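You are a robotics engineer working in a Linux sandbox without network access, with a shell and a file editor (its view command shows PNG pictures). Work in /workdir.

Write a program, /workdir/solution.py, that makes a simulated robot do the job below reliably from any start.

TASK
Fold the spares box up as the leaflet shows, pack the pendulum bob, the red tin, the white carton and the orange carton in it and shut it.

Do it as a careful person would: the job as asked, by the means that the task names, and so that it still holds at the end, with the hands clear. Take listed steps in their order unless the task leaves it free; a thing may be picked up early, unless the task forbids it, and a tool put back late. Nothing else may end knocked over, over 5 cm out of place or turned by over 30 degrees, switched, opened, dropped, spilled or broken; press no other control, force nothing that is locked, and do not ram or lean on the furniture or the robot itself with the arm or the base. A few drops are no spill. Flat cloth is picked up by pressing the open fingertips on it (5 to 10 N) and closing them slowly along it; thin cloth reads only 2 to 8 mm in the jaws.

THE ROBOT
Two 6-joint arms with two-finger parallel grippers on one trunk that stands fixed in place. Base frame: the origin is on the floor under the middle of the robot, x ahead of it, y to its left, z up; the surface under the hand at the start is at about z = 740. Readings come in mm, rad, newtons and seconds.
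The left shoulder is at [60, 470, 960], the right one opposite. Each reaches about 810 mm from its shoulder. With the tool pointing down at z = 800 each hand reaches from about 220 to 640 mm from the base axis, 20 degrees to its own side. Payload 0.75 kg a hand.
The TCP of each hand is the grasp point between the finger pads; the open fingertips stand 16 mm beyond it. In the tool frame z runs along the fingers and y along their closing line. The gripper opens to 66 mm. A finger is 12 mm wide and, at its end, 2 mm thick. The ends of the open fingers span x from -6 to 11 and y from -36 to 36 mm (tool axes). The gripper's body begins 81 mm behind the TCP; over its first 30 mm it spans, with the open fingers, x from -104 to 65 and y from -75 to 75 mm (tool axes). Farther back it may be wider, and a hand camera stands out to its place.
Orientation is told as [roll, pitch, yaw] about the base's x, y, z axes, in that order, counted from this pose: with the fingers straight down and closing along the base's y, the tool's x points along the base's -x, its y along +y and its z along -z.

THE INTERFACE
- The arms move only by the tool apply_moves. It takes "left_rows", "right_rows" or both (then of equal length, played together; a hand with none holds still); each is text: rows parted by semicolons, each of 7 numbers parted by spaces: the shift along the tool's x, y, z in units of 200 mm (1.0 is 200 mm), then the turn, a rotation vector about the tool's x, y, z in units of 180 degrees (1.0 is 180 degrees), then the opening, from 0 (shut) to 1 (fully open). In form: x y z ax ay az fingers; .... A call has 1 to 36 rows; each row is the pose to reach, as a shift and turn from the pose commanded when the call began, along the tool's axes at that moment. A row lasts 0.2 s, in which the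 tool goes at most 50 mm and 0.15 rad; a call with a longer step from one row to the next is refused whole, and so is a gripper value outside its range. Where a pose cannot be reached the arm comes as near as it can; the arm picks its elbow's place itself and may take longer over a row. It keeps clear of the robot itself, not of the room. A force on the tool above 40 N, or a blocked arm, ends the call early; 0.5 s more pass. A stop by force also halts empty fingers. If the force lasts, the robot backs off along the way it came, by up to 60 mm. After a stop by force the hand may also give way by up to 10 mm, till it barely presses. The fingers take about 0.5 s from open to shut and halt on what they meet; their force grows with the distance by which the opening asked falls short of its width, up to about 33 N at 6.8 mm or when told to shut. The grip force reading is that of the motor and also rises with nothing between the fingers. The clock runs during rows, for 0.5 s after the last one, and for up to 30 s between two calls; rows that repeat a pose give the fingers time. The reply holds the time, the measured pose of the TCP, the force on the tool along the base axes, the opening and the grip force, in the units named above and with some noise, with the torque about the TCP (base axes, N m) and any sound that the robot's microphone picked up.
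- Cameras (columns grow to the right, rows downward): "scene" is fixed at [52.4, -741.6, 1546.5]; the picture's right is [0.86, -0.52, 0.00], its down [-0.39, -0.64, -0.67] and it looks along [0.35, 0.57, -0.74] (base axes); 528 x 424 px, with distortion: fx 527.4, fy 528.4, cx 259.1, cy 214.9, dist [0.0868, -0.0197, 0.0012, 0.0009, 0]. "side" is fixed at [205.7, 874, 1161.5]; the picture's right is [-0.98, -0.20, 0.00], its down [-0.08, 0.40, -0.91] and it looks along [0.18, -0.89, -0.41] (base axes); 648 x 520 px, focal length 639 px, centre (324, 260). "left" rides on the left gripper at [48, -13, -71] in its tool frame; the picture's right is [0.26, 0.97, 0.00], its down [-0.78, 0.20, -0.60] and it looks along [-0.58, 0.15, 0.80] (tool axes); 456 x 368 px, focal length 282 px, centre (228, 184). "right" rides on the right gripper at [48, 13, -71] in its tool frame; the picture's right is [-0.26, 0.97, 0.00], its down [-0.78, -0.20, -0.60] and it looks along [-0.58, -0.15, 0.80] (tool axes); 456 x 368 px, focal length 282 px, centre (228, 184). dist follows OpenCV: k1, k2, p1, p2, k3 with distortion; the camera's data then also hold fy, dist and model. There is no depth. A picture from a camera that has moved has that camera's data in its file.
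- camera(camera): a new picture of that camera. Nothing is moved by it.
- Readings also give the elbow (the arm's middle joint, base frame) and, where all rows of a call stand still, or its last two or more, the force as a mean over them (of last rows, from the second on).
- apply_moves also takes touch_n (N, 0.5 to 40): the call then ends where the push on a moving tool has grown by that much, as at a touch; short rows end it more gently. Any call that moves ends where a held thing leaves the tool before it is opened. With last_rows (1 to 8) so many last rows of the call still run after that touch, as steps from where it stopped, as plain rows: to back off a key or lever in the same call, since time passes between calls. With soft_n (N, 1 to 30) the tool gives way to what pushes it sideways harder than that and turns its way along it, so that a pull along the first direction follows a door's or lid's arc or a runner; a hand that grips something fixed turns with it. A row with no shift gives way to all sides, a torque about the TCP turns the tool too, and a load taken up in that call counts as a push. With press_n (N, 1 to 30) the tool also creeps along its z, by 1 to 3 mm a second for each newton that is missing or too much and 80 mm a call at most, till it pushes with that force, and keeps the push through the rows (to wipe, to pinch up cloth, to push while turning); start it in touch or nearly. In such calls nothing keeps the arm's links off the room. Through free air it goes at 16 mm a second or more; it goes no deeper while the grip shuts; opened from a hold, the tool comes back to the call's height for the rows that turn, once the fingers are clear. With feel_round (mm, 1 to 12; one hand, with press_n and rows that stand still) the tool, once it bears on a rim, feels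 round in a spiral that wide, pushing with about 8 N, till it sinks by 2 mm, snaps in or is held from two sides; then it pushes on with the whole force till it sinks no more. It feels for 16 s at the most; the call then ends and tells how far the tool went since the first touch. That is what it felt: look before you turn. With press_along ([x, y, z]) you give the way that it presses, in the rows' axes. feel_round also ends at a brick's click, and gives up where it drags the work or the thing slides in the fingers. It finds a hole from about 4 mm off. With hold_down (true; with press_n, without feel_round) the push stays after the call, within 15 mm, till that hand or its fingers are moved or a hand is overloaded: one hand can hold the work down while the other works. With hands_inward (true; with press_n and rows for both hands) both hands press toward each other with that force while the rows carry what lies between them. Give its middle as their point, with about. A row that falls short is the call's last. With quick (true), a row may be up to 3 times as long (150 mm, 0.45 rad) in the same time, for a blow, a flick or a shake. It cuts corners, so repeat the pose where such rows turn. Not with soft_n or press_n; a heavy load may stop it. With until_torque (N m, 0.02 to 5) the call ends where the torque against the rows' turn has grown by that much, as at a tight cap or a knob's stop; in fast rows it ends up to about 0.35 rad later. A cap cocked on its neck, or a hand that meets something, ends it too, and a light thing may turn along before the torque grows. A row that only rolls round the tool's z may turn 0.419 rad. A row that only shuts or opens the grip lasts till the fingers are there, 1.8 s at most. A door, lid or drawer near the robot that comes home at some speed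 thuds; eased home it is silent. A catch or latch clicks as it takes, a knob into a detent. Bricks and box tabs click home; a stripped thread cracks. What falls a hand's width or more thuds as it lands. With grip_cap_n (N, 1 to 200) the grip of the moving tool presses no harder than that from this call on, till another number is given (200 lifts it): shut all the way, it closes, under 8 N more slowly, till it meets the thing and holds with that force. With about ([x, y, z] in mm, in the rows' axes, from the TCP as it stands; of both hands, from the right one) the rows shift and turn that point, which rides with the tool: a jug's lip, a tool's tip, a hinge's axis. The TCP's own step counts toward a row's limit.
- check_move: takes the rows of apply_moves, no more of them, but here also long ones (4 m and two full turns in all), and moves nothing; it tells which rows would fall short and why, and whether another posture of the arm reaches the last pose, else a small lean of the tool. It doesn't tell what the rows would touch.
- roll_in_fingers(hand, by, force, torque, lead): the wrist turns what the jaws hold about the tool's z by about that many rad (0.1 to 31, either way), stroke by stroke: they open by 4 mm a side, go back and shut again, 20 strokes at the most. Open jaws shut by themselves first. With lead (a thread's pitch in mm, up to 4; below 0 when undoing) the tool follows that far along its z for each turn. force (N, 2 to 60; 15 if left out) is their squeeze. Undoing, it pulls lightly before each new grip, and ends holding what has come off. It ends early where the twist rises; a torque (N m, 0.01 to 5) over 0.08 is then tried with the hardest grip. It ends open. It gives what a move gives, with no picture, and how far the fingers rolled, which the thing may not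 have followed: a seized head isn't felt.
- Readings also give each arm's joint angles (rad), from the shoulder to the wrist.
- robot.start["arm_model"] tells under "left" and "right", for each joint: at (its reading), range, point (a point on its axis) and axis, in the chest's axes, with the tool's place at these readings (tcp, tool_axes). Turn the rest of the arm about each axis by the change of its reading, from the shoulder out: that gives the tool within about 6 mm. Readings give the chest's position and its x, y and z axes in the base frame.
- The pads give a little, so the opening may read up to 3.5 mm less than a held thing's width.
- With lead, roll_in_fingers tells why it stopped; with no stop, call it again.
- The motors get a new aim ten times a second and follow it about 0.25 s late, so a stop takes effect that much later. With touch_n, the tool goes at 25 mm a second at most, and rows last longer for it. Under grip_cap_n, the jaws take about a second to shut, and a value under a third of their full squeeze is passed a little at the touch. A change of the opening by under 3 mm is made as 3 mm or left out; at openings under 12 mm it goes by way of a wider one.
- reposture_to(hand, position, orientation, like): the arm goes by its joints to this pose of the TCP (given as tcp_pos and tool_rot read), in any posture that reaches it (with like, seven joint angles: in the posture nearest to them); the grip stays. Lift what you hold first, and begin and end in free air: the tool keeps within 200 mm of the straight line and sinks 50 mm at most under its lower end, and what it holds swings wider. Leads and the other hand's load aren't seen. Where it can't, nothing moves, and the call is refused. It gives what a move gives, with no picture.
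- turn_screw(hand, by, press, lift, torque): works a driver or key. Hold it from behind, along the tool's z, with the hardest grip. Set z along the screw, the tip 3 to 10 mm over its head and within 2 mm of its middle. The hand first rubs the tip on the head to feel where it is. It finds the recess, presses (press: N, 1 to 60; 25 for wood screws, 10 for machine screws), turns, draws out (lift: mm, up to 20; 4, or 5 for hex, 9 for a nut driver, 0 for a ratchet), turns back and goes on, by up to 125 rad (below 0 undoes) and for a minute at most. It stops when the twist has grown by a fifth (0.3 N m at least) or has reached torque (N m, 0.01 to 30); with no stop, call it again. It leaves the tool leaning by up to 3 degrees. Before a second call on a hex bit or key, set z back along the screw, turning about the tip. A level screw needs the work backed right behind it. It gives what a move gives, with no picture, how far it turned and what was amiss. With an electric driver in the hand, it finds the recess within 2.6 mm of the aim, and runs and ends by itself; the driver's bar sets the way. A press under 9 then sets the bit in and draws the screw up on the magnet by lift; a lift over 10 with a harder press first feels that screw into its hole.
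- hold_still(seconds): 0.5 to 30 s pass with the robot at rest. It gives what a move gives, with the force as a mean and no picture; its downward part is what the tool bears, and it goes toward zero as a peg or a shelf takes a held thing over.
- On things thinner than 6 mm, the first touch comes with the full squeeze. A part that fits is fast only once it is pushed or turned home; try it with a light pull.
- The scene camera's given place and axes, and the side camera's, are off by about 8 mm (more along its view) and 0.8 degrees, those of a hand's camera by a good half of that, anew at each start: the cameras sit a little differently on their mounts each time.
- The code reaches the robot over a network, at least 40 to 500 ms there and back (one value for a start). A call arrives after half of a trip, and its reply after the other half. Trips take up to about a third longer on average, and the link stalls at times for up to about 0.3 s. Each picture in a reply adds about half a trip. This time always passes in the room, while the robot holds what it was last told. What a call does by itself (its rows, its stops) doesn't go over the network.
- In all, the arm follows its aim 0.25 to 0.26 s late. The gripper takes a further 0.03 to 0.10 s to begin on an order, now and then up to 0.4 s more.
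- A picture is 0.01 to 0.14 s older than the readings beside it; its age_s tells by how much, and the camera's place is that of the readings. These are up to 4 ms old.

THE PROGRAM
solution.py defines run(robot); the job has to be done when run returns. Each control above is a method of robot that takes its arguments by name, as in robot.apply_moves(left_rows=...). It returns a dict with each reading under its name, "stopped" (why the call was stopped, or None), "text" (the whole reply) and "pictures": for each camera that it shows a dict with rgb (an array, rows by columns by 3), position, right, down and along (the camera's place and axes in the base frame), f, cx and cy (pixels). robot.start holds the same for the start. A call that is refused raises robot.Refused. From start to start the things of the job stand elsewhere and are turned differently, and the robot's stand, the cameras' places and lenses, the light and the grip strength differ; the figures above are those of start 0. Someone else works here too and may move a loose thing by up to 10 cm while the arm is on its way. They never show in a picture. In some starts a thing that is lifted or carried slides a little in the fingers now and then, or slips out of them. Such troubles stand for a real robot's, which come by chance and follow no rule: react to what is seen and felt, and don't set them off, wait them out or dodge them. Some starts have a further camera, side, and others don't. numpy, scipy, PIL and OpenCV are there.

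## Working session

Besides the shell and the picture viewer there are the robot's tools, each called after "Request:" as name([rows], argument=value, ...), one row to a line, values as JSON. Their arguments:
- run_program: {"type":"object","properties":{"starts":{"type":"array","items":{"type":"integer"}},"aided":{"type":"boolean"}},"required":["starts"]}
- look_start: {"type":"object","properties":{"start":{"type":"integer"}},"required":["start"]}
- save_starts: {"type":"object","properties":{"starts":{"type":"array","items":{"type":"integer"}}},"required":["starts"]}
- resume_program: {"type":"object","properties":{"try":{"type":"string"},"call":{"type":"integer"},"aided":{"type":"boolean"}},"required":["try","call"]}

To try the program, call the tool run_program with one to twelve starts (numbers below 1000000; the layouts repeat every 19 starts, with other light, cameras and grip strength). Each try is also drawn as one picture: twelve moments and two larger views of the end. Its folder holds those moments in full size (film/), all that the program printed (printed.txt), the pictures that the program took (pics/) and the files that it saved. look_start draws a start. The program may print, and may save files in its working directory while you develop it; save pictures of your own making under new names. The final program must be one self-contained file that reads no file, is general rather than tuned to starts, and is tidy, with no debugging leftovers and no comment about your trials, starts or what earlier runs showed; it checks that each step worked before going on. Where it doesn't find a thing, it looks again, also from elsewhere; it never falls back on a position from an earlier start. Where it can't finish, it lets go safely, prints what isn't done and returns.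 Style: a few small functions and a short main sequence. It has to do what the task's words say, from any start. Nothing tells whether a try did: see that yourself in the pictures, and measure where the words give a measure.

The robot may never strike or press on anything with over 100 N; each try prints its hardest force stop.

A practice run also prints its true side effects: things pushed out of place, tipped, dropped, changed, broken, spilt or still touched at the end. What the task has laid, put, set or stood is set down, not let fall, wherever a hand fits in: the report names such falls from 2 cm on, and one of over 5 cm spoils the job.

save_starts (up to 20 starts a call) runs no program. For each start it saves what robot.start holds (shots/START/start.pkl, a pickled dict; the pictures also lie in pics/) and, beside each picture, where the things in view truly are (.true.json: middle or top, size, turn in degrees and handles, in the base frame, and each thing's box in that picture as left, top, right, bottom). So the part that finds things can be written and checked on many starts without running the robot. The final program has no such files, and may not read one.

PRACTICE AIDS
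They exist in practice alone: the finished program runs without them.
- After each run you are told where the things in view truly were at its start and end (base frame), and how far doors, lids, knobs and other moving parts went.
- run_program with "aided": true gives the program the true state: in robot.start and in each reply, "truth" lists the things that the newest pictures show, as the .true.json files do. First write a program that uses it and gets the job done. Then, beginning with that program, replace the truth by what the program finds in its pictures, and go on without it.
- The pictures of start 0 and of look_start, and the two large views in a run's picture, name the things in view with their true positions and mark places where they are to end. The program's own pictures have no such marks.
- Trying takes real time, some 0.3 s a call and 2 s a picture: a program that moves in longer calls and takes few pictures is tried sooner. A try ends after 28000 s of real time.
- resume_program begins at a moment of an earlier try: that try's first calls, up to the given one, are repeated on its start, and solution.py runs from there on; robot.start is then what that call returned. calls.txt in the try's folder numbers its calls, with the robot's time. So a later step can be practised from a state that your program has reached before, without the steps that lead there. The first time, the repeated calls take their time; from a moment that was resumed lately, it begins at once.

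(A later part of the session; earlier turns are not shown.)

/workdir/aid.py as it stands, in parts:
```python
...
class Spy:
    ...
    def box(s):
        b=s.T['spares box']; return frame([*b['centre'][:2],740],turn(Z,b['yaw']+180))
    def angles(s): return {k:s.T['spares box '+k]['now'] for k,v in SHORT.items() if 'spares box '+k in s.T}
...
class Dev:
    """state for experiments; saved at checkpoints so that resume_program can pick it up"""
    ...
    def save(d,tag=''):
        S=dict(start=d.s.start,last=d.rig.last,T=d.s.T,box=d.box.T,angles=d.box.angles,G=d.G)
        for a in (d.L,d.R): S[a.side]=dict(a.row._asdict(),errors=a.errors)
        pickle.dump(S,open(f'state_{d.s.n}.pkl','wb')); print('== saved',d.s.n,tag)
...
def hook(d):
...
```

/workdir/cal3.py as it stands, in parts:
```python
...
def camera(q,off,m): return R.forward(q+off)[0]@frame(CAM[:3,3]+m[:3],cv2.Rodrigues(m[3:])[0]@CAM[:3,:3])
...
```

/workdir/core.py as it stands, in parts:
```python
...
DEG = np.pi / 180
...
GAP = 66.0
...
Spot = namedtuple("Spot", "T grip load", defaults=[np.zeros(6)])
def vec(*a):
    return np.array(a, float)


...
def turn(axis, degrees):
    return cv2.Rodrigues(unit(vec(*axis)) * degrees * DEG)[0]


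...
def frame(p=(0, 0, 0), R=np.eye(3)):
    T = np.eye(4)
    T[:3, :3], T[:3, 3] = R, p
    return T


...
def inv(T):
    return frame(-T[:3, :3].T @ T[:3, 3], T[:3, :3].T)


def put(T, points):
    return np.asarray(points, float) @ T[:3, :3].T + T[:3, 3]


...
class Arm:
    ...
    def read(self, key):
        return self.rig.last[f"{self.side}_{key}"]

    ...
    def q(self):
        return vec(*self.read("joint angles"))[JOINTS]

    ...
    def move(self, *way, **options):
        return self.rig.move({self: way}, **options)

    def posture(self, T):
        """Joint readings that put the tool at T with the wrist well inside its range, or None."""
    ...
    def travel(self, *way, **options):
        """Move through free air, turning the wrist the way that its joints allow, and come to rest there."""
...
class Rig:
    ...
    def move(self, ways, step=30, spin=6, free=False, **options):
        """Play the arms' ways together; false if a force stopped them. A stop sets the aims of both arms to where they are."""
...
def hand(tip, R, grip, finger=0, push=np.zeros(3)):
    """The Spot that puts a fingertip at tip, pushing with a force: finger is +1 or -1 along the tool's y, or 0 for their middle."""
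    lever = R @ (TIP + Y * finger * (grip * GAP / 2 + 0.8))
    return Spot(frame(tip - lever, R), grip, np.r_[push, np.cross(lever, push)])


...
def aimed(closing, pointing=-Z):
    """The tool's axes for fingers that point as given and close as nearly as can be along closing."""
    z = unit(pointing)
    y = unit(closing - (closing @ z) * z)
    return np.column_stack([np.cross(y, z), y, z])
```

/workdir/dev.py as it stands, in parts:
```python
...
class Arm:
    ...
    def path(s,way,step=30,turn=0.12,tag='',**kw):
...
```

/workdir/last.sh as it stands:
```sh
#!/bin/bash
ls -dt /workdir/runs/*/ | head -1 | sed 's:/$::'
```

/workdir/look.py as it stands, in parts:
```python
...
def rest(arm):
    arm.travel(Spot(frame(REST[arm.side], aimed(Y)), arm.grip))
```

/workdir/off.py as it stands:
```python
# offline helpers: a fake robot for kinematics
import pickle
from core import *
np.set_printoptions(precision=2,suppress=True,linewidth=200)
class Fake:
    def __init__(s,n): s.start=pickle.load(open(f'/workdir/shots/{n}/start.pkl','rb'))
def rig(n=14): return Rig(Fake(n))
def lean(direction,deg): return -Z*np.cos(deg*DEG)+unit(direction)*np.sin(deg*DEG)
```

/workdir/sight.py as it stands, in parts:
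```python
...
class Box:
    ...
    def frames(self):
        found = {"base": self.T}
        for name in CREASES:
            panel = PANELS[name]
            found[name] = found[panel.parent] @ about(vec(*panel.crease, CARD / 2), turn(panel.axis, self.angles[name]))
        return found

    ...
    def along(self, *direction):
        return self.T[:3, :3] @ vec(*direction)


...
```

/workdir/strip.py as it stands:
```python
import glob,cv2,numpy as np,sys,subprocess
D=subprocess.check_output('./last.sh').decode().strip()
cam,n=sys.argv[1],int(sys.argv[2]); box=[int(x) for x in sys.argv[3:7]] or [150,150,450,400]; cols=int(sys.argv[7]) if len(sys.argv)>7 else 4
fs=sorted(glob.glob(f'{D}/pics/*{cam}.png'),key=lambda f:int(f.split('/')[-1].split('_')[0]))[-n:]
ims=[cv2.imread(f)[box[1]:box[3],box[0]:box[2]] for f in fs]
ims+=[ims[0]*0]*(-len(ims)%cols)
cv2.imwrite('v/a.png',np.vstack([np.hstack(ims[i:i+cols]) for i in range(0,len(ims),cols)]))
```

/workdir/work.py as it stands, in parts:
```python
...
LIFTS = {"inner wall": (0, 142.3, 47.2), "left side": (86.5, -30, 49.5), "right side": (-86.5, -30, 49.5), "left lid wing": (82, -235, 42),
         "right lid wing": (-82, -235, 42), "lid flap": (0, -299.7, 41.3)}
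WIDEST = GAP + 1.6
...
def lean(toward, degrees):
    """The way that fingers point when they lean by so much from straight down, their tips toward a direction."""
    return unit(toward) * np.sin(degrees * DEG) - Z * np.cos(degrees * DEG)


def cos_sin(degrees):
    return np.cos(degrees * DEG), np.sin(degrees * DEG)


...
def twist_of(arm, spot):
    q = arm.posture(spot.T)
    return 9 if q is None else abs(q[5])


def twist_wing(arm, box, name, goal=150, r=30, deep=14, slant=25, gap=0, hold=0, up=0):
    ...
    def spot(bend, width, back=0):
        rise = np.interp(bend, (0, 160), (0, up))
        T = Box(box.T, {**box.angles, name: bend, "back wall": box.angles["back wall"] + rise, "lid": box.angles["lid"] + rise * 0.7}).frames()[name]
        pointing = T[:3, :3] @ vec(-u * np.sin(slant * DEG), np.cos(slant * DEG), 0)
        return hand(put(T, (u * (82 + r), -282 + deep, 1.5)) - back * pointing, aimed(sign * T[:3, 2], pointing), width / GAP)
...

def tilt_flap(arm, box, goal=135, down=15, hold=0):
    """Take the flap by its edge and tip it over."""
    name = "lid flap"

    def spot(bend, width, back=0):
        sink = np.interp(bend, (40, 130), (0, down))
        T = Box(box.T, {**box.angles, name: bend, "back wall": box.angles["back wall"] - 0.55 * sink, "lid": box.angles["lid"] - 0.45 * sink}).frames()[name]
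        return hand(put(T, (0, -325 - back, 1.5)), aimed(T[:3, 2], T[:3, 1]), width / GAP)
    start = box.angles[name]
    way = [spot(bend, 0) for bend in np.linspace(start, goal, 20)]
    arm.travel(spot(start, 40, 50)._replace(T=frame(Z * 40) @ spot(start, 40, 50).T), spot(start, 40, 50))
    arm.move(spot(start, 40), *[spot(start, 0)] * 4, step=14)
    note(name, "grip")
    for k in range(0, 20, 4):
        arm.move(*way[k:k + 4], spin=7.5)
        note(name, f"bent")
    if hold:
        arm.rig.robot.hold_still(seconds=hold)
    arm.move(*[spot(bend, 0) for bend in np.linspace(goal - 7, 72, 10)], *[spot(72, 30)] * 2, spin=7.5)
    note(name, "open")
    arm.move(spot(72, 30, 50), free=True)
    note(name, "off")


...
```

```bash
cd /workdir; cat $(./last.sh)/log.txt; python3 strip.py scene 20 100 0 420 300 5
```

```text
513 LID under [  13.4 -316.    79.2] [  -9.  -315.8   79.1] [ 4 -7  1] [0 2 3] g 20.8 0.0 box 390 -99 4 | RB=77.9 LB=82.3 B=17.4 LID=10.1 LW=91.2 RW=90.4 FL=68.2 stopped in row 4 (right hand): the force on the tool passed 
515 LID (45, 18) [  17.3 -192.2  148.7] [  -4.5 -191.5  148.6] [ 2 -1  2] [11 -6  4] g 20.2 0.0 box 397 -91 3 | RB=77.0 LB=82.3 LID=69.2 LW=91.2 RW=90.4 FL=68.2 
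517 LID (75, 28) [ 13.1 -85.7 166.9] [ -9.3 -85.3 166.8] [ 1 -1  1] [-1 -5 -4] g 20.8 0.1 box 395 -95 4 t3 z746 | RB=78.4 LB=82.3 B=19.5 LID=86.8 LW=91.2 RW=90.3 FL=68.0 
519 LID (88, 45) [ 41.3 -40.3 163.7] [ 19.  -38.7 162.8] [ 1 -4  2] [-4 -3  1] g 20.8 0.2 box 421 -76 9 | RB=101.0 LB~82.3 B=46.3 LID=72.1 LW=91.5 RW=90.0 FL=68.0 stopped in row 7 (right hand): the force on the tool passed 
521 LID left off [ 41.3 -40.3 163.7] [ 19.  -38.7 162.8] [  8 -17  -4] [-3 -2  1] g 20.8 0.2 box 415 0 2 | RB=83.9 LB~82.3 B=34.5 LID=54.8 LW=91.5 RW=90.0 FL=68.0 
523 LID 55 [ 11.    9.5 130.7] [-11.4   9.5 130.6] [  6 -13  -4] [-9 -8  2] g 20.8 0.1 box 415 0 2 | RB=85.8 LB~82.3 B=47.3 LID=65.2 LW=91.5 RW=90.0 FL=65.0 
== saved 523 
526 LID horn [-5.3 68.1 63.9] [ 2.8 69.8 65.4] [-3  8  6] [-6 -6  2] g 6.8 0.1 box 415 1 3 | RB=85.8 LB~85.8 B=47.5 LID=65.3 LW=91.5 RW=90.0 FL=63.3 
528 LID 62 [ 11.   16.8 117.9] [-11.4  16.8 117.9] [-2  7  5] [-9 -9  4] g 20.8 0.1 box 416 4 3 | RB=85.9 LB=89.2 B=48.2 LID=69.2 LW=91.5 RW=90.0 FL=63.3 
530 LID 68 [ 12.8  23.6 107.3] [ -9.6  23.7 107.2] [-4  7  5] [-9 -9  5] g 20.8 0.6 box 416 16 4 | RB=86.0 LB=92.1 B=48.9 LID=68.9 LW=91.5 RW=90.0 FL=63.3 
532 LID 74 [12.9 28.1 96. ] [-9.5 28.2 96. ] [-2  6  3] [ -8 -10   6] g 20.8 0.0 box 416 26 4 | RB=86.0 LB=94.3 B=49.3 LID=68.7 LW=91.5 RW=90.0 FL=63.3 
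534 LID 78 [14.9 29.8 89.2] [-7.8 30.  89.1] [-3  7  5] [ -8 -11  10] g 21.1 1.0 box 416 31 4 | RB=86.0 LB=96.8 B=49.4 LID=68.9 LW=91.4 RW=90.0 FL=63.3 
536 LID 82 [21.  29.8 85.6] [-1.9 30.2 85.3] [-4 10  5] [ -8 -14  16] g 21.3 0.9 box 418 34 6 | RB=86.0 LB=99.7 B=49.3 LID=69.2 LW=91.4 RW=89.5 FL=63.3 
539 LID horn off [13.8 36.1 79.4] [-8.6 36.2 79.2] [ 6 -4 -3] [-3 -5  5] g 20.8 0.2 box 414 44 5 | RB=85.9 LB=97.7 B=48.1 LID=69.9 LW=91.4 RW=89.5 FL=62.3 
== saved 539 
541 LID (86, 4) [14.7 36.8 69.2] [-7.7 36.9 69.1] [ 5 -4 -3] [-5 -8  8] g 20.8 0.1 box 415 50 5 | RB=85.9 LB=96.0 B=48.0 LID=69.8 LW=91.3 RW=89.5 FL=62.3 
543 LID (90, 6) [13.4 38.1 58.5] [-9.  38.1 58.4] [ 4 -3 -4] [-7 -8  5] g 20.8 0.1 box 414 59 4 | RB=85.2 LB=87.7 B=42.9 LID=72.9 LW=91.3 RW=89.5 FL=62.3 
545 LID (90, 10) [12.7 37.  56.6] [-9.7 36.9 56.5] [ 6 -3 -2] [2 0 6] g 20.8 0.0 box 414 59 4 | RB=85.2 LB=87.5 B=42.8 LID=72.9 LW=91.3 RW=89.5 FL=62.3 
547 LID (90, 15) [ 7.3 34.8 47.7] [-15.1  34.5  47.9] [ 4 -3 -2] [ 0 -1  3] g 20.8 0.0 box 414 69 5 | RB=84.8 LB=84.8 B=40.0 LID=53.2 LW=91.3 RW=89.5 FL=62.3 
== saved 547 
549 LID up [11.1 37.8 64.1] [-11.3  37.7  64.1] [ 5 -3 -3] [ 2  1 -8] g 20.8 0.0 box 414 72 5 | RB=84.9 LB=84.9 B=40.7 LID=52.1 LW=91.3 RW=89.5 FL=62.3 
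551 LID up [ 11.4  36.2 145.1] [-11.   36.3 145.1] [ 5 -3 -1] [-1  1 -8] g 20.8 0.0 box 414 72 5 | RB=84.5 LB=84.6 B=38.4 LID=52.1 LW=91.3 RW=89.5 FL=62.3 
554 LID later [ -63.4 -284.6  174.2] [ -64.6 -307.   173.9] [ 4 -3 -1] [11  3 -2] g 20.8 0.0 box 414 71 4 | RB~84.5 LB~84.6 B~38.4 LID=37.9 LW~91.3 RW=89.5 FL=62.3 
== saved 555 
```

View /workdir/v/a.png

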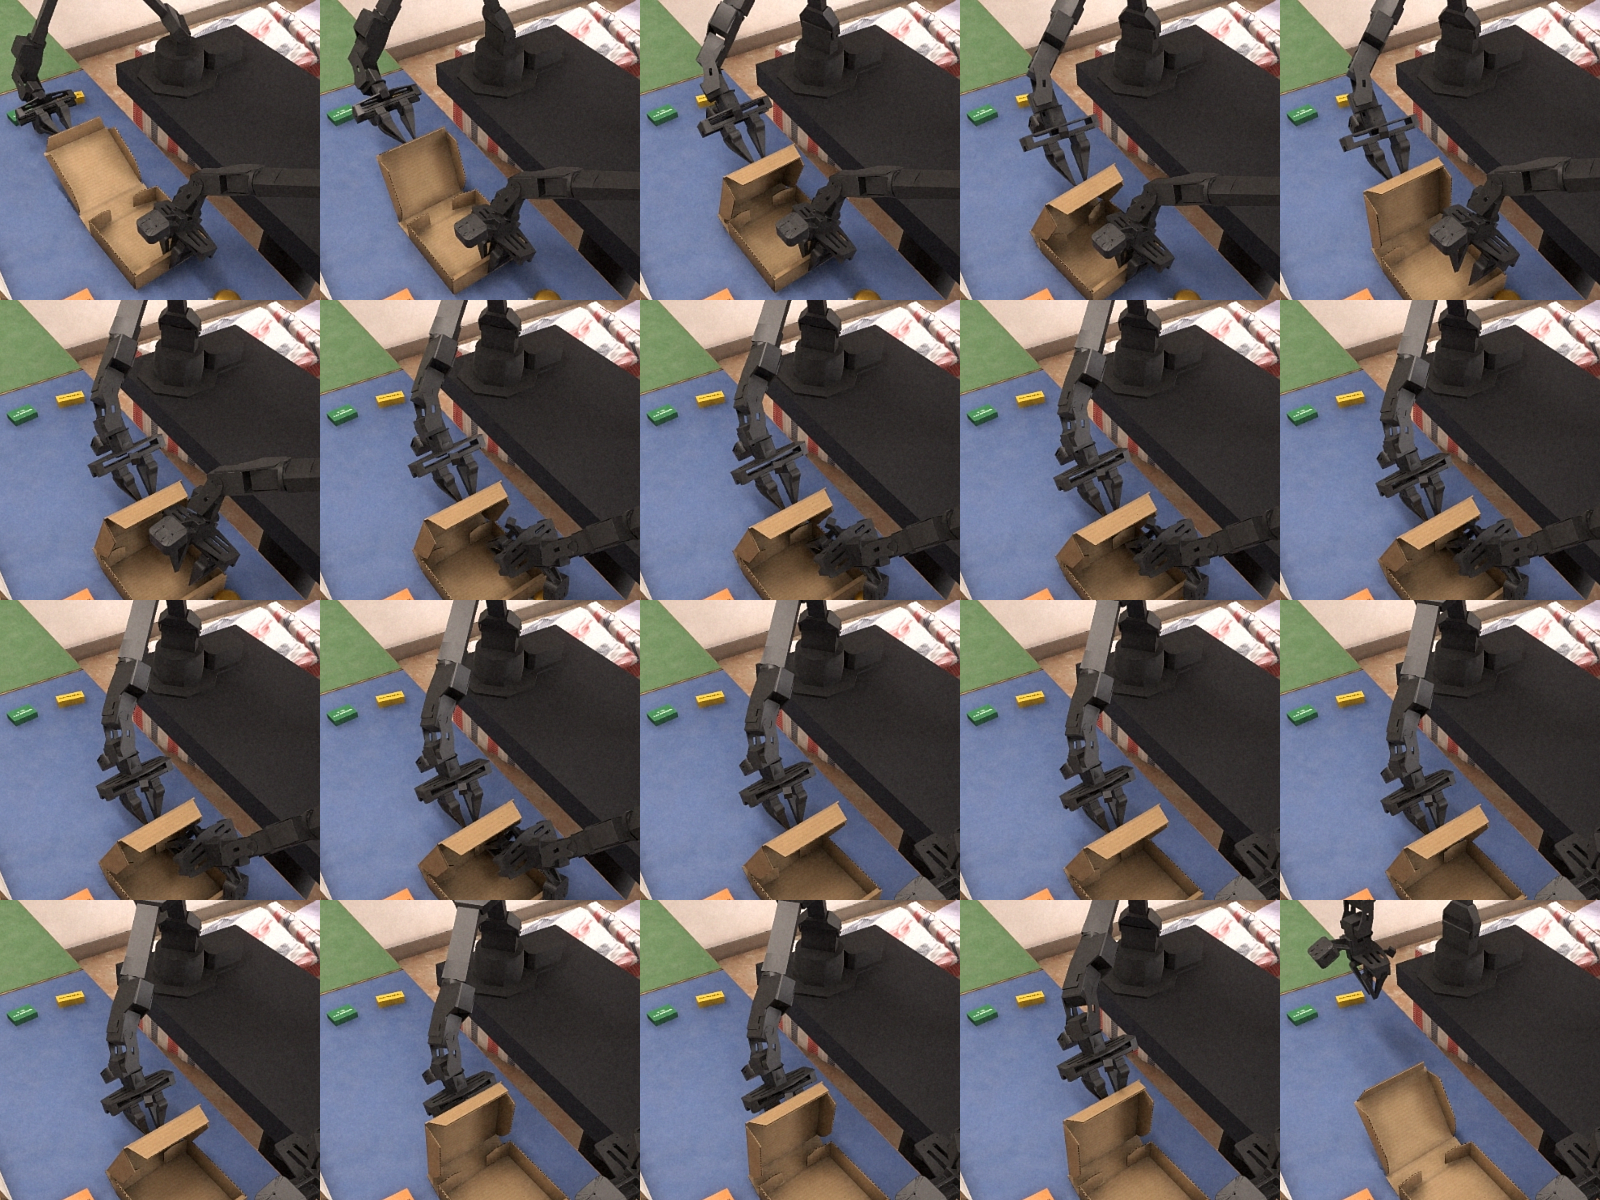

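```bash
cd /workdir
python3 - <<'E'
import sys; sys.path.insert(0,'/workdir')
from off import *
from work import *
# max LID for a given B before the wing outline meets the back ear (v=-83.3, z<=47.8)
W=np.array([(7.3,0),(12.8,13),(23.3,25),(36.3,34),(54.3,42),(142,42),(157,0)])
P=np.vstack([a+(b-a)*t for a,b in zip(W,W[1:]) for t in np.linspace(0,1,30)])
for B in (30,40,50,60,70,75,80,84,86,88,90):
    h=np.array([-86.5-49.2*np.cos(B*DEG),1.5+49.2*np.sin(B*DEG)])
    for LID in range(0,100):
        A=(B+LID)*DEG; d=np.array([-np.cos(A),np.sin(A)]); n=np.array([np.sin(A),np.cos(A)])
        p=h+P[:,:1]*d+P[:,1:]*n
        if np.any((abs(p[:,0]+83.3)<1.5)&(p[:,1]<49.3)): break
    print(B,LID,end=' | ')
E
cat > solution.py <<'E'
import sys; sys.path.insert(0,'/workdir')
from aid import *
from work import *
import work
@guard
def run(s):
    d=Dev(s,('072_start14',510)); R,L=d.R,d.L; hook(d); s.hide=('RF','LF','RS','LS','F','T','I'); n=work.note
    d.cam='scene'; d.arm=R
    L.move(*[Spot(L.pose,0.55)]*3,Spot(frame(Z*80)@L.pose,0.55),step=15,free=True)
    d.box=box=Box(d.G@s.box(),s.angles()); v=box.along(0,1,0); u=box.along(1,0,0)
    Rl=aimed(v,lean(u,40)); Rl=Rl if Rl[2,0]<0 else Rl@turn(Z,180)
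    hold=lambda g,up=0,p=0: hand(box.at(-35,83,28+up),Rl,g,0,-Z*p)
    print([None if q is None else q.round(1) for q in (L.posture(hold(0).T),L.posture(hold(0).T@frame(R=turn(Z,180))))])
    L.travel(hold(0.55,60)); L.move(hold(0.55),hold(0.55),*[hold(0)]*4,hold(0,0,8),step=14); n('hold','grip')
    d.box=box=Box(d.G@s.box(),s.angles())
    def wing(B,LID,w,back=0):
        T=Box(box.T,{**box.angles,'back wall':B,'lid':LID}).frames()['right lid wing']
        p=T[:3,:3]@vec(np.sin(15*DEG),np.cos(15*DEG),0)
        return hand(put(T,(-110,-262,1.5))-back*p,aimed(T[:3,2],p),w/GAP)
    B,LID=box.angles['back wall'],box.angles['lid']
    R.travel(wing(B,LID,24,50)._replace(T=frame(Z*40)@wing(B,LID,24,50).T),wing(B,LID,24,50)); R.move(wing(B,LID,24),*[wing(B,LID,0)]*4,step=14); n('lid','wing')
    R.move(wing(35,12,0),wing(50,15,0),wing(65,18,0),wing(78,21,0),wing(88,25,0),step=15); n('lid','up')
    s.hold_still(seconds=20)
    R.move(wing(78,22,0),wing(65,19,0),wing(52,16,0),wing(42,15,0),*[wing(42,15,24)]*2,wing(42,15,24,50),step=15); n('lid','free'); d.save()
    d.box=box=Box(d.G@s.box(),s.angles())
    def spot(B,LID,clear=0,push=0,at=55):
        T=Box(box.T,{'back wall':B,'lid':LID}).frames()['lid']
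        slant=np.interp(B+LID,(55,90,170),(64,55,25))
        R_=aimed(-u,lean(v,slant)); R_=R_ if R_[2,0]>0 else aimed(u,lean(v,slant))
        return hand(put(T,(0,-135.7-at,-4-clear)),R_,0.3,0,T[:3,2]*push)
    B,LID=box.angles['back wall'],box.angles['lid']
    a=spot(B,LID,12,at=75); b=a._replace(T=frame(-v*90+Z*10)@a.T)
    R.travel(b._replace(T=frame(Z*110)@b.T),b); R.move(a,step=14); n('lid','under')
    for way in ((B+10,LID+2,0,2,70),(65,20,0,2,62)),((78,24,0,3),(86,30,0,3)),((89,40,0,4),(89,50,0,4)),((89,58,0,4),):
        R.move(*[spot(*w) for w in way],step=6); n('lid',way[-1][:2])
    d.save()
E
```

```text
30 80 | 40 74 | 50 67 | 60 63 | 70 60 | 75 60 | 80 67 | 84 79 | 86 92 | 88 99 | 90 99 | 
```

Request:
resume_program(try="072_start14", call=510, aided=true)

```text
start 14: the program ran to its end; ended at 1009 s after 23 calls; force stops 0; side effects: wp front is still touched; wp inner is still touched; wp lid is still touched; wp right dust is still touched; picture: runs/074_start14/film.png
truly, at the start (base frame, mm): spares box middle [365.0, -130.0, 741.0], turned 171.0 degrees; pendulum bob middle [343.0, 99.0, 749.0], turned -134.0 degrees; spares box inside top [365.0, -131.0, 743.0], turned 171.0 degrees; red tin middle [439.0, 160.0, 749.0], turned 12.0 degrees; white carton middle [322.0, 244.0, 749.0], turned 73.0 degrees; orange carton middle [583.0, -30.0, 750.0], turned -1.0 degrees; spares box right side middle [255.0, -112.0, 741.0], turned to 0.0 degrees (shut 90.0, open 0.0); spares box back wall middle [348.0, -240.0, 741.0], turned to -0.0 degrees (shut 90.0, open 0.0); spares box front wall middle [382.0, -20.0, 741.0], turned to -0.0 degrees (shut 90.0, open 0.0); spares box right back ear middle [238.0,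 -222.0, 741.0], turned to 0.0 degrees (shut 90.0, open 0.0); spares box left side middle [475.0, -147.0, 741.0], turned to 0.0 degrees (shut 90.0, open 0.0); spares box right front ear middle [273.0, -1.0, 741.0], turned to -0.0 degrees (shut 90.0, open 0.0); spares box wall top middle [387.0, 8.0, 741.0], turned to -0.0 degrees (shut 90.0, open 0.0); spares box left back ear middle [458.0, -256.0, 741.0], turned to 0.0 degrees (shut 90.0, open 0.0); spares box inner wall middle [391.0, 35.0, 741.0], turned to 0.0 degrees (shut 90.0, open 0.0); spares box left front ear middle [492.0, -36.0, 741.0], turned to -0.0 degrees (shut 90.0, open 0.0)
truly, at the end (base frame, mm): spares box middle [410.0, -92.0, 741.0], turned -170.0 degrees; pendulum bob middle [343.0, 110.0, 749.0], turned -132.0 degrees; spares box inside top [410.0, -94.0, 743.0], turned -170.0 degrees; red tin middle [439.0, 160.0, 749.0], turned 12.0 degrees; white carton middle [322.0, 244.0, 749.0], turned 73.0 degrees; orange carton middle [583.0, -30.0, 750.0], turned -1.0 degrees; spares box lid middle [418.0, -138.0, 856.0], turned to 44.6 degrees (shut 90.0, open 0.0); spares box wall top middle [395.0, -10.0, 791.0], turned to 83.2 degrees (shut 90.0, open 0.0); spares box inner wall middle [396.0, -13.0, 767.0], turned to 97.3 degrees (shut 90.0, open 0.0); spares box front wall middle [394.0, -7.0, 766.0], turned to 89.6 degrees (shut 90.0, open 0.0); spares box back wall middle [426.0, -181.0, 766.0], turned to 81.1 degrees (shut 90.0, open 0.0); spares box right lid wing middle [330.0, -136.0, 848.0], turned to 77.3 degrees (shut 90.0, open 0.0); spares box right back ear middle [366.0, -185.0, 766.0], turned to 88.9 degrees (shut 90.0, open 0.0); spares box right side middle [324.0, -108.0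, 766.0], turned to 88.8 degrees (shut 90.0, open 0.0); spares box left lid wing middle [495.0, -107.0, 848.0], turned to 91.2 degrees (shut 90.0, open 0.0); spares box left back ear middle [483.0, -164.0, 766.0], turned to 88.9 degrees (shut 90.0, open 0.0)
truly, parts that move: spares box right side turns from 90 (shut) to 0 (open) degrees: 0 at the start, 0 to 88.9 on the way, 88.8 at the end; spares box back wall turns from 90 (shut) to 0 (open) degrees: -0 at the start, -0 to 81.1 on the way, 81.1 at the end; spares box front wall turns from 90 (shut) to 0 (open) degrees: -0 at the start, -0 to 89.8 on the way, 89.6 at the end; spares box right back ear turns from 90 (shut) to 0 (open) degrees: 0 at the start, 0 to 88.9 on the way, 88.9 at the end; spares box left side turns from 90 (shut) to 0 (open) degrees: 0 at the start, 0 to 88.9 on the way, 88.9 at the end; spares box right front ear turns from 90 (shut) to 0 (open) degrees: -0 at the start, -0 to -0 on the way, -0 at the end; spares box wall top turns from 90 (shut) to 0 (open) degrees: -0 at the start, -0 to 83.2 on the way, 83.2 at the end; spares box left back ear turns from 90 (shut) to 0 (open) degrees: 0 at the start, 0 to 88.9 on the way, 88.9 at the end
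```

```bash
cd /workdir; cat $(./last.sh)/log.txt; python3 strip.py scene 10 100 0 420 300 5
```

```text
[array([ 1.3,  0.9,  1.2, -0.8,  1. ,  1.9]), array([ 1.3,  0.9,  1.2, -0.8,  1. , -1.2])]
514 hold grip [  -5.  -221.2  185.8] [  -5.2 -250.9  195.4] [-1 -3  9] [ 3  2 -5] g 29.7 0.1 box 391 -106 4 | RB=77.9 LB~82.1 B~17.4 LID=9.0 LW=91.2 RW=90.4 FL=68.1 
517 LID wing [ -80.2 -234.1   97.1] [ -83.4 -234.1   97.1] [-2  9 11] [ 0 -2  4] g 1.6 33.0 box 392 -106 4 | RB=77.0 LB~82.1 B~17.4 LID=6.2 LW=91.2 RW=89.9 FL=68.1 
519 LID up [-71.1 -32.9 151.7] [-74.3 -32.9 151.8] [ 1  2 10] [ -9 -23  -3] g 1.6 33.2 box 403 -99 3 t3 z746 | RB=85.9 LB~82.1 B=48.5 LID=56.3 LW~91.2 RW=87.0 FL=67.6 
522 LID free [ -68.1 -192.9  195.6] [ -93.5 -192.7  195.9] [ 1  3 10] [ 1  0 -8] g 23.8 0.0 box 398 -101 3 t1 z743 | RB=81.7 LB=82.4 B~52.4 LID=23.4 LW~91.2 RW=85.4 FL=66.6 
== saved 522 
525 LID under [   8.5 -151.9  106.2] [ -13.9 -152.5  106.5] [ 0  2 10] [ 6 -1 -8] g 20.8 0.1 box 398 -101 4 | RB=83.7 LB~82.4 B=34.7 LID=41.4 LW=91.2 RW=85.4 FL=66.6 
527 LID (65, 20) [   7.3 -114.7  107.6] [ -15.1 -115.4  107.7] [1 3 8] [3 1 4] g 20.8 0.1 box 398 -101 4 | RB=86.4 LB~82.4 B=54.0 LID=41.1 LW=91.2 RW=85.4 FL=66.6 
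529 LID (86, 30) [  6.3 -70.   96.9] [-15.8 -70.6  97.2] [1 2 9] [-2 -3 -5] g 20.5 0.1 box 399 -101 4 | RB=88.3 LB=88.3 B=74.1 LID=51.2 LW=91.2 RW=85.0 FL~66.6 
531 LID (89, 50) [ 19.9 -61.1  97.1] [ -1.4 -61.1  96.9] [1 3 9] [ -9 -18  20] g 19.7 3.2 box 407 -94 9 | RB=88.8 LB=88.8 B=80.1 LID=45.5 LW=91.2 RW=79.0 FL~66.6 
533 LID (89, 58) [ 23.8 -58.   97.7] [  2.5 -57.8  97.2] [-1  4 10] [-13 -22  27] g 19.7 3.7 box 410 -92 10 | RB=88.9 LB=88.9 B=81.1 LID=44.6 LW=91.2 RW=77.3 FL~66.6 
== saved 533 
```

View /workdir/v/a.png

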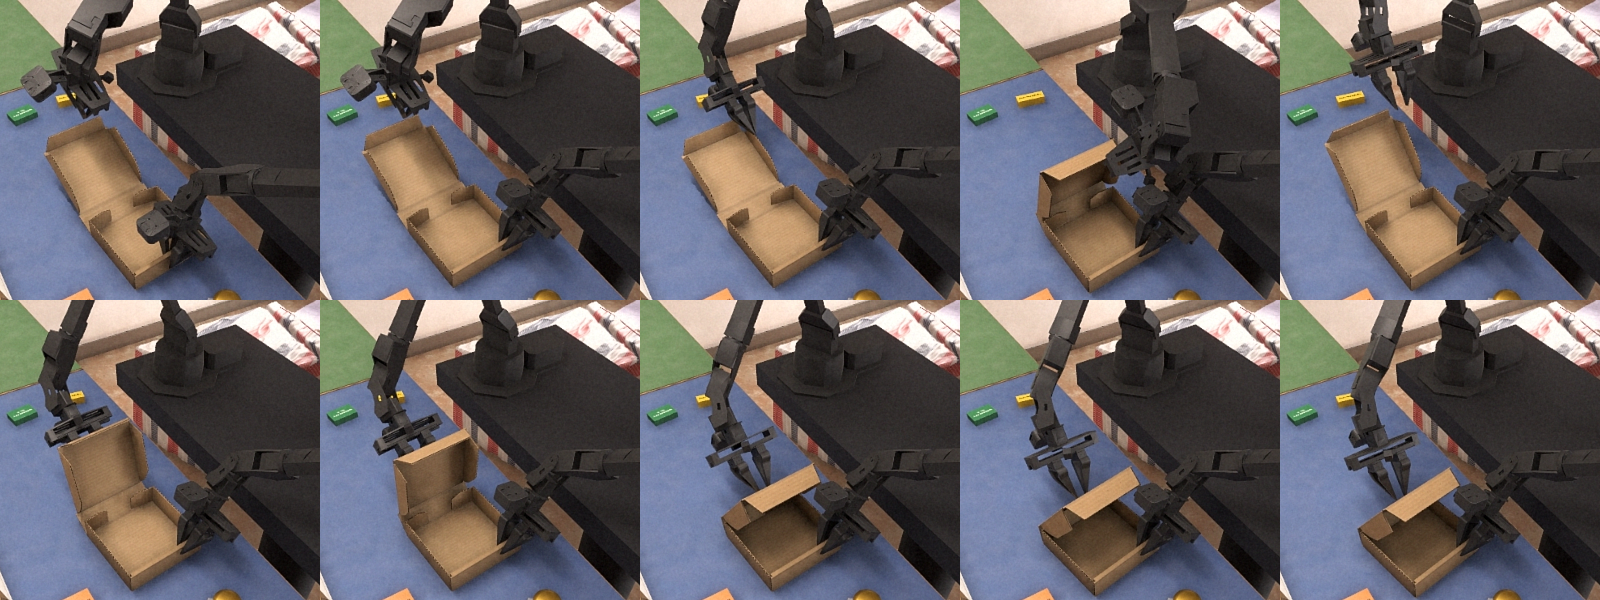

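```bash
cd /workdir
python3 - <<'E'
s=open('work.py').read()
s=s.replace("def tilt_flap(arm, box, goal=135, down=15, hold=0):","def tilt_flap(arm, box, goal=135, down=15, hold=0, slant=0):")
s=s.replace("""        return hand(put(T, (0, -325 - back, 1.5)), aimed(T[:3, 2], T[:3, 1]), width / GAP)""","""        pointing = T[:3, :3] @ vec(*cos_sin(slant)[::-1], 0)
        return hand(put(T, (20, -324, 1.5)) - back * pointing, aimed(T[:3, 2], pointing), width / GAP)""")
open('work.py','w').write(s)
E
cat > solution.py <<'E'
import sys; sys.path.insert(0,'/workdir')
from aid import *
from work import *
import work
@guard
def run(s):
    d=Dev(s,('072_start14',493)); R,L=d.R,d.L; hook(d); s.hide=('RF','LF','RS','LS','F','T','I','RB','LB'); n=work.note
    d.cam='scene'; d.arm=R
    d.box=Box(d.G@s.box(),s.angles())
    tilt_flap(R,d.box,goal=142,down=3,hold=30,slant=25); rest(R); d.save()
    L.move(Spot(frame((0,45,0))@L.pose,0),step=10)
    L.move(*[Spot(L.pose,0.55)]*3,Spot(frame(Z*100)@L.pose,0.55),step=15,free=True); rest(L); n('lid','x')
    d.box=box=Box(d.G@s.box(),s.angles()); v=box.along(0,1,0); u=box.along(1,0,0); d.arm=L
    for name,w,place in (('pendulum bob',55,(-33,-40)),('red tin',52,(33,-40)),('white carton',30,(-38,28))):
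        t=s.T[name]; c=put(d.G,(*t['centre'][:2],745))
        a=t['yaw']+90 if 'carton' in name else t['yaw'] if 'bob' in name else 0
        close=turn(Z,a)@X; side=np.cross(Z,close); side=side if side@(c-L.points[1])>0 else -side
        Rg=min((aimed(k*close,lean(side,20)) for k in (1,-1)),key=lambda A:twist_of(L,hand(c,A,1)))
        c=c+side*2
        L.travel(hand(c+Z*90,Rg,1)); L.move(hand(c,Rg,1),hand(c,Rg,1),*[hand(c,Rg,0)]*4,step=14); n(name,'grip')
        L.move(hand(c+Z*70,Rg,0),hand(c+Z*70,Rg,0)); print(s.hold_still(seconds=1)['left_wrist_force'])
        yaw=np.arctan2(np.cross(side,-v)[2],side@-v)/DEG; Rp=turn(Z,yaw)@Rg; p=box.at(*place,8)
        L.travel(hand(p+Z*70,Rp,0)); L.move(hand(p,Rp,0),hand(p,Rp,0),*[hand(p,Rp,(w+8)/66)]*3,step=10); n(name,'set')
        L.move(hand(p+Z*80,Rp,(w+8)/66),free=True); print(s.T[name]['centre'],put(inv(s.box()),s.T[name]['centre']))
    rest(L); n('lid','packed'); d.save()
E
```

```text
(no output)
```

Request:
resume_program(try="072_start14", call=493, aided=true)

```text
start 14: the program ran to its end; ended at 1017 s after 37 calls; force stops 0; side effects: wp tin is still touched; picture: runs/075_start14/film.png
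truly, at the start (base frame, mm): spares box middle [365.0, -130.0, 741.0], turned 171.0 degrees; pendulum bob middle [343.0, 99.0, 749.0], turned -134.0 degrees; spares box inside top [365.0, -131.0, 743.0], turned 171.0 degrees; red tin middle [439.0, 160.0, 749.0], turned 12.0 degrees; white carton middle [322.0, 244.0, 749.0], turned 73.0 degrees; orange carton middle [583.0, -30.0, 750.0], turned -1.0 degrees; spares box right side middle [255.0, -112.0, 741.0], turned to 0.0 degrees (shut 90.0, open 0.0); spares box back wall middle [348.0, -240.0, 741.0], turned to -0.0 degrees (shut 90.0, open 0.0); spares box front wall middle [382.0, -20.0, 741.0], turned to -0.0 degrees (shut 90.0, open 0.0); spares box right back ear middle [238.0, -222.0, 741.0], turned to 0.0 degrees (shut 90.0, open 0.0); spares box left side middle [475.0, -147.0, 741.0], turned to 0.0 degrees (shut 90.0, open 0.0); spares box right front ear middle [273.0, -1.0, 741.0], turned to -0.0 degrees (shut 90.0, open 0.0); spares box wall top middle [387.0, 8.0, 741.0], turned to -0.0 degrees (shut 90.0, open 0.0); spares box left back ear middle [458.0, -256.0, 741.0], turned to 0.0 degrees (shut 90.0, open 0.0); spares box inner wall middle [391.0, 35.0, 741.0], turned to 0.0 degrees (shut 90.0, open 0.0); spares box left front ear middle [492.0, -36.0, 741.0], turned to -0.0 degrees (shut 90.0, open 0.0)
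truly, at the end (base frame, mm): spares box middle [389.0, -55.0, 741.0], turned -175.0 degrees; pendulum bob middle [359.0, -94.0, 752.0], turned 179.0 degrees; spares box inside top [389.0, -56.0, 743.0], turned -175.0 degrees; red tin middle [439.0, 160.0, 816.0], turned 12.0 degrees; white carton middle [322.0, 244.0, 749.0], turned 73.0 degrees; orange carton middle [583.0, -30.0, 750.0], turned -1.0 degrees; spares box lid flap middle [410.0, -305.0, 879.0], turned to 80.0 degrees (shut 90.0, open 0.0); spares box wall top middle [382.0, 29.0, 791.0], turned to 83.0 degrees (shut 90.0, open 0.0); spares box front wall middle [382.0, 32.0, 766.0], turned to 89.4 degrees (shut 90.0, open 0.0); spares box right lid wing middle [323.0, -248.0, 829.0], turned to 90.4 degrees (shut 90.0, open 0.0); pendulum spider middle [452.0, 330.0, 765.0], turned -92.0 degrees; spares box lid middle [405.0, -250.0, 812.0], turned to 11.3 degrees (shut 90.0, open 0.0); spares box left side middle [476.0, -47.0, 766.0], turned to 88.9 degrees (shut 90.0, open 0.0); spares box left lid wing middle [486.0, -234.0, 829.0], turned to 91.2 degrees (shut 90.0, open 0.0); spares box right side middle [302.0, -62.0, 766.0], turned to 88.7 degrees (shut 90.0, open 0.0); yellow carton middle [310.0, -635.0, 750.0], turned -10.0 degrees
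truly, parts that move: spares box right side turns from 90 (shut) to 0 (open) degrees: 0 at the start, 0 to 88.9 on the way, 88.7 at the end; spares box back wall turns from 90 (shut) to 0 (open) degrees: -0 at the start, -0 to 42.9 on the way, 25.8 at the end; spares box front wall turns from 90 (shut) to 0 (open) degrees: -0 at the start, -0 to 90 on the way, 89.4 at the end; spares box right back ear turns from 90 (shut) to 0 (open) degrees: 0 at the start, 0 to 83.7 on the way, 81.4 at the end; spares box left side turns from 90 (shut) to 0 (open) degrees: 0 at the start, 0 to 88.9 on the way, 88.9 at the end; spares box right front ear turns from 90 (shut) to 0 (open) degrees: -0 at the start, -0 to -0 on the way, -0 at the end; spares box wall top turns from 90 (shut) to 0 (open) degrees: -0 at the start, -0 to 83 on the way, 83 at the end; spares box left back ear turns from 90 (shut) to 0 (open) degrees: 0 at the start, 0 to 85.3 on the way, 82.3 at the end
```

```bash
cd /workdir; cat $(./last.sh)/log.txt; python3 strip.py scene 12 100 60 460 424 4
```

```text
496 FL grip [  20.6 -275.3  147.2] [  20.6 -277.2  144.2] [-1  1  7] [-8 -2  6] g 1.9 32.4 box 390 -98 4 | B=29.2 LID=11.5 LW=91.2 RW=90.4 FL=-7.8 
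498 FL bent [  20.5 -267.7  153.2] [  20.5 -270.6  151.3] [-1  0  8] [-2 -2 -3] g 1.9 32.3 box 390 -98 4 | B=25.4 LID=16.0 LW=91.2 RW=90.4 FL=14.2 
500 FL bent [  20.6 -254.5  156.9] [  20.6 -258.   156.7] [1 0 8] [-8 -4 -1] g 1.9 32.2 box 390 -98 4 | B=23.9 LID=18.1 LW=91.2 RW=90.4 FL=44.6 
502 FL bent [  20.  -243.4  149.7] [  20.  -246.5  151.3] [1 1 7] [-6 -6  0] g 1.9 32.0 box 390 -98 4 | B=23.9 LID=16.3 LW=91.2 RW=90.4 FL=77.6 
504 FL bent [  20.2 -236.1  136.7] [  20.2 -237.9  139.7] [1 0 7] [-6 -7  2] g 1.9 32.4 box 390 -98 4 | B=24.5 LID=14.5 LW=91.2 RW=90.4 FL=109.1 
506 FL bent [  20.5 -234.5  121.9] [  20.5 -234.5  125.4] [0 1 8] [-5 -4  4] g 1.9 32.7 box 391 -99 4 | B=24.5 LID=13.4 LW=91.2 RW=90.4 FL=140.8 
509 FL open [  19.  -234.7  144. ] [  19.1 -263.7  155.6] [0 0 8] [ 8  7 -2] g 29.7 0.1 box 390 -99 4 | B=25.8 LID=11.9 LW=91.2 RW=90.4 FL=80.0 
511 FL off [  -2.6 -216.5  185.4] [  -2.3 -245.5  197.2] [0 0 7] [ 0  0 -7] g 29.7 0.2 box 390 -99 4 | B=25.8 LID=11.9 LW=91.2 RW=90.4 FL=80.0 
== saved 512 
516 LID x [ -59.4 -282.9  174.4] [ -60.6 -314.1  174. ] [ 9 -7 -1] [ 7  3 -2] g 29.7 0.0 box 391 -55 5 | B=25.8 LID=11.6 LW=91.2 RW=90.4 FL=80.0 
519 pendulum bob grip [-13.4 185.6   5. ] [-53.4 146.6   5.5] [-1  1  6] [ 6  1 -2] g 54.3 33.4 box 391 -55 5 | B~25.8 LID=11.6 LW=91.2 RW=90.4 FL=80.0 
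[1.0, -1.5, -10.3]
524 pendulum bob set [ -0.5 -40.7   8.1] [-65.  -40.6   8.1] [ 3 -6  2] [ 4  1 -2] g 62.9 0.1 box 389 -55 5 | B=25.9 LID=11.4 LW~91.2 RW=90.4 FL=80.0 
[359.0, -94.0, 752.0] [-33.3 -36.2  12. ]
528 red tin grip [ 93.5 203.2   9. ] [ 41.9 207.    8.5] [-10   8   7] [ 4  1 -1] g 50.2 33.1 box 389 -55 5 | B~25.8 LID=11.3 LW=91.2 RW=90.4 FL=80.0 
[3.5, -1.3, -8.4]
Traceback (most recent call last):
  File "/workdir/aid.py", line 36, in run
    try: f(Spy(robot))
         ~^^^^^^^^^^^^
  File "solution.py", line 23, in run
    L.travel(hand(p+Z*70,Rp,0)); L.move(hand(p,Rp,0),hand(p,Rp,0),*[hand(p,Rp,(w+8)/66)]*3,step=10); n(name,'set')
    ~~~~~~~~^^^^^^^^^^^^^^^^^^^
  File "/workdir/core.py", line 198, in travel
    raise Stuck(f"the {self.side} hand cannot reach {spot.T[:3, 3].round()}")
core.Stuck: the left hand cannot reach [422. -90. 834.]
```

View /workdir/v/a.png

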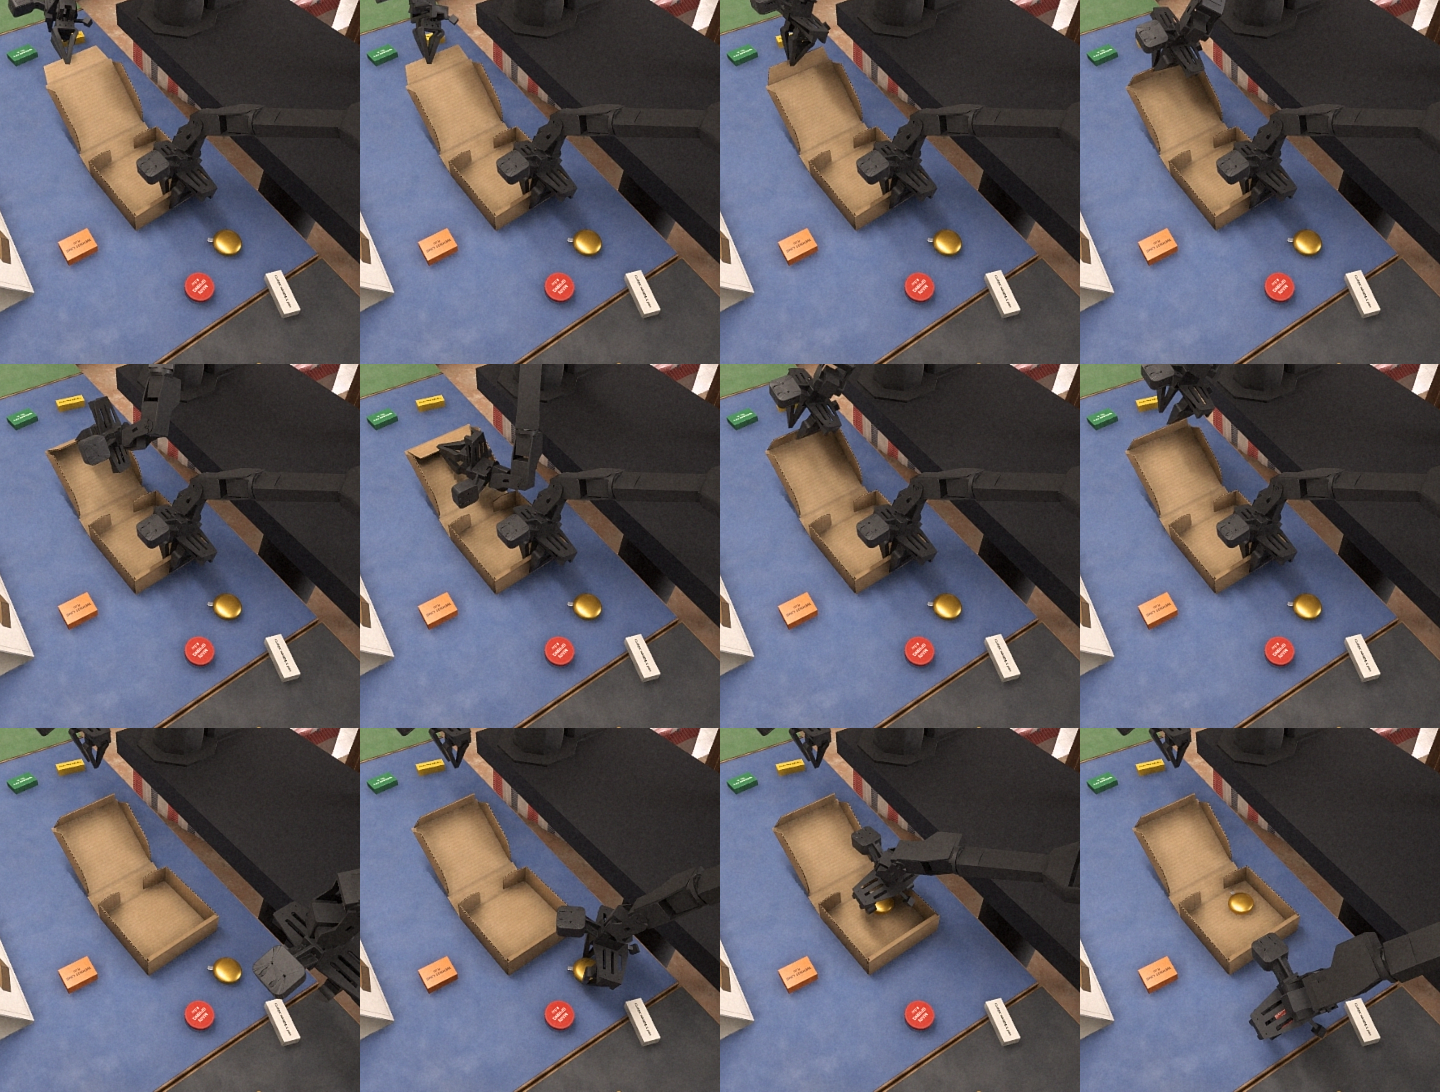

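```bash
cd /workdir; cat > solution.py <<'E'
import sys; sys.path.insert(0,'/workdir')
from aid import *
from work import *
import work
@guard
def run(s):
    d=Dev(s,('075_start14',512)); R,L=d.R,d.L; hook(d); s.hide=('RF','LF','RS','LS','F','T','I'); n=work.note
    d.cam='scene'; d.arm=R
    L.move(Spot(frame((0,45,0))@L.pose,0),step=10)
    L.move(*[Spot(L.pose,0.55)]*3,Spot(frame(Z*100)@L.pose,0.55),step=15,free=True); rest(L); n('lid','x')
    d.box=box=Box(d.G@s.box(),s.angles()); v=box.along(0,1,0); u=box.along(1,0,0); d.arm=L
    for name,w,place in (('pendulum bob',55,(-33,-40)),('red tin',52,(33,20))):
        t=s.T[name]; c=put(d.G,(*t['centre'][:2],745))
        a=t['yaw']+90 if 'carton' in name else t['yaw'] if 'bob' in name else 0
        close=turn(Z,a)@X; side=np.cross(Z,close); side=side if side@(c-L.points[1])>0 else -side
        Rg=min((aimed(k*close,lean(side,20)) for k in (1,-1)),key=lambda A:twist_of(L,hand(c,A,1)))
        c=c+side*2
        L.travel(hand(c+Z*90,Rg,1)); L.move(hand(c,Rg,1),hand(c,Rg,1),*[hand(c,Rg,0)]*4,step=14)
        L.move(hand(c+Z*70,Rg,0),hand(c+Z*70,Rg,0))
        yaw=np.arctan2(np.cross(side,-v)[2],side@-v)/DEG; Rp=turn(Z,yaw)@Rg; p=box.at(*place,8)
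        L.travel(hand(p+Z*70,Rp,0)); L.move(hand(p,Rp,0),hand(p,Rp,0),*[hand(p,Rp,(w+8)/66)]*3,step=10)
        L.move(hand(p+Z*80,Rp,(w+8)/66),free=True)
    rest(L); n('lid','packed'); d.save()
    d.box=box=Box(d.G@s.box(),s.angles()); v=box.along(0,1,0); u=box.along(1,0,0)
    Rl=min((aimed(k*v,turn(Z,15)@lean(-v,45)) for k in (1,-1)),key=lambda A:twist_of(L,hand(box.at(0,84,48),A,1)))
    notch=lambda back=0,push=(0,0): hand(box.at(0,83.5,47.5)-back*Rl[:,2],Rl,11/66,0,box.along(0,*push))
    L.travel(notch(60)); L.move(notch(10),notch(),notch(0,(0,-6)),notch(0,(-2,-10)),step=10); n('lid','notch')
    d.box=box=Box(d.G@s.box(),s.angles()); d.arm=R
    def spot(B,LID,at,pitch,push=0,clear=0):
        T=Box(box.T,{'back wall':B,'lid':LID}).frames()['lid']
        return hand(put(T,(0,-135.7-at,-4-clear)),aimed(-u,lean(v,90-pitch)),0.3,0,T[:3,2]*push)
    print(spot(0,0,0,20).T[:3,0])
    B,LID=box.angles['back wall'],box.angles['lid']
    a=spot(B,LID,135,20,0,12); b=a._replace(T=frame(-v*70+Z*15)@a.T)
    R.travel(b._replace(T=frame(Z*110)@b.T),b); R.move(a,step=14); n('lid','under')
    for way in ((40,20,132,24,1),(52,30,115,30,1)),((55,38,70,35,1),(58,36,10,36,2)),((75,28,3,38,4),(90,25,3,42,5)),((90,35,25,45,5),(90,48,45,50,5)),((90,58,55,55,4),):
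        R.move(*[spot(*w) for w in way],step=8); n('lid',way[-1][:3])
    d.save()
    for w in (90,66,65,55,4),(90,72,72,60,4),(90,77,80,60,4),(90,82,85,60,4):
        R.move(spot(*w),step=4); n('lid',w[:3])
    d.save()
    L.move(notch(),notch(60),step=8,free=True); rest(L); n('lid','horn off')
    for w in (90,87,90,60,5),(90,90,90,60,8),(90,90,90,60,15):
        R.move(spot(*w),step=4); n('lid',w)
    d.save()
    R.move(spot(90,90,90,60),spot(90,90,90,60,0,10),step=4); n('lid','up')
    R.move(spot(90,90,90,60,0,90),free=True); n('lid','up'); rest(R); s.hold_still(seconds=10); n('lid','later'); s.camera(camera='side'); d.save()
E
sed -i 's/aimed(-u,lean(v,90-pitch))/aimed(SG*u,lean(v,90-pitch))/; s/^    def spot(B,LID,at/    SG=1 if aimed(u,lean(v,60))[2,0]>0 else -1\n&/' solution.py
```

```text
(no output)
```

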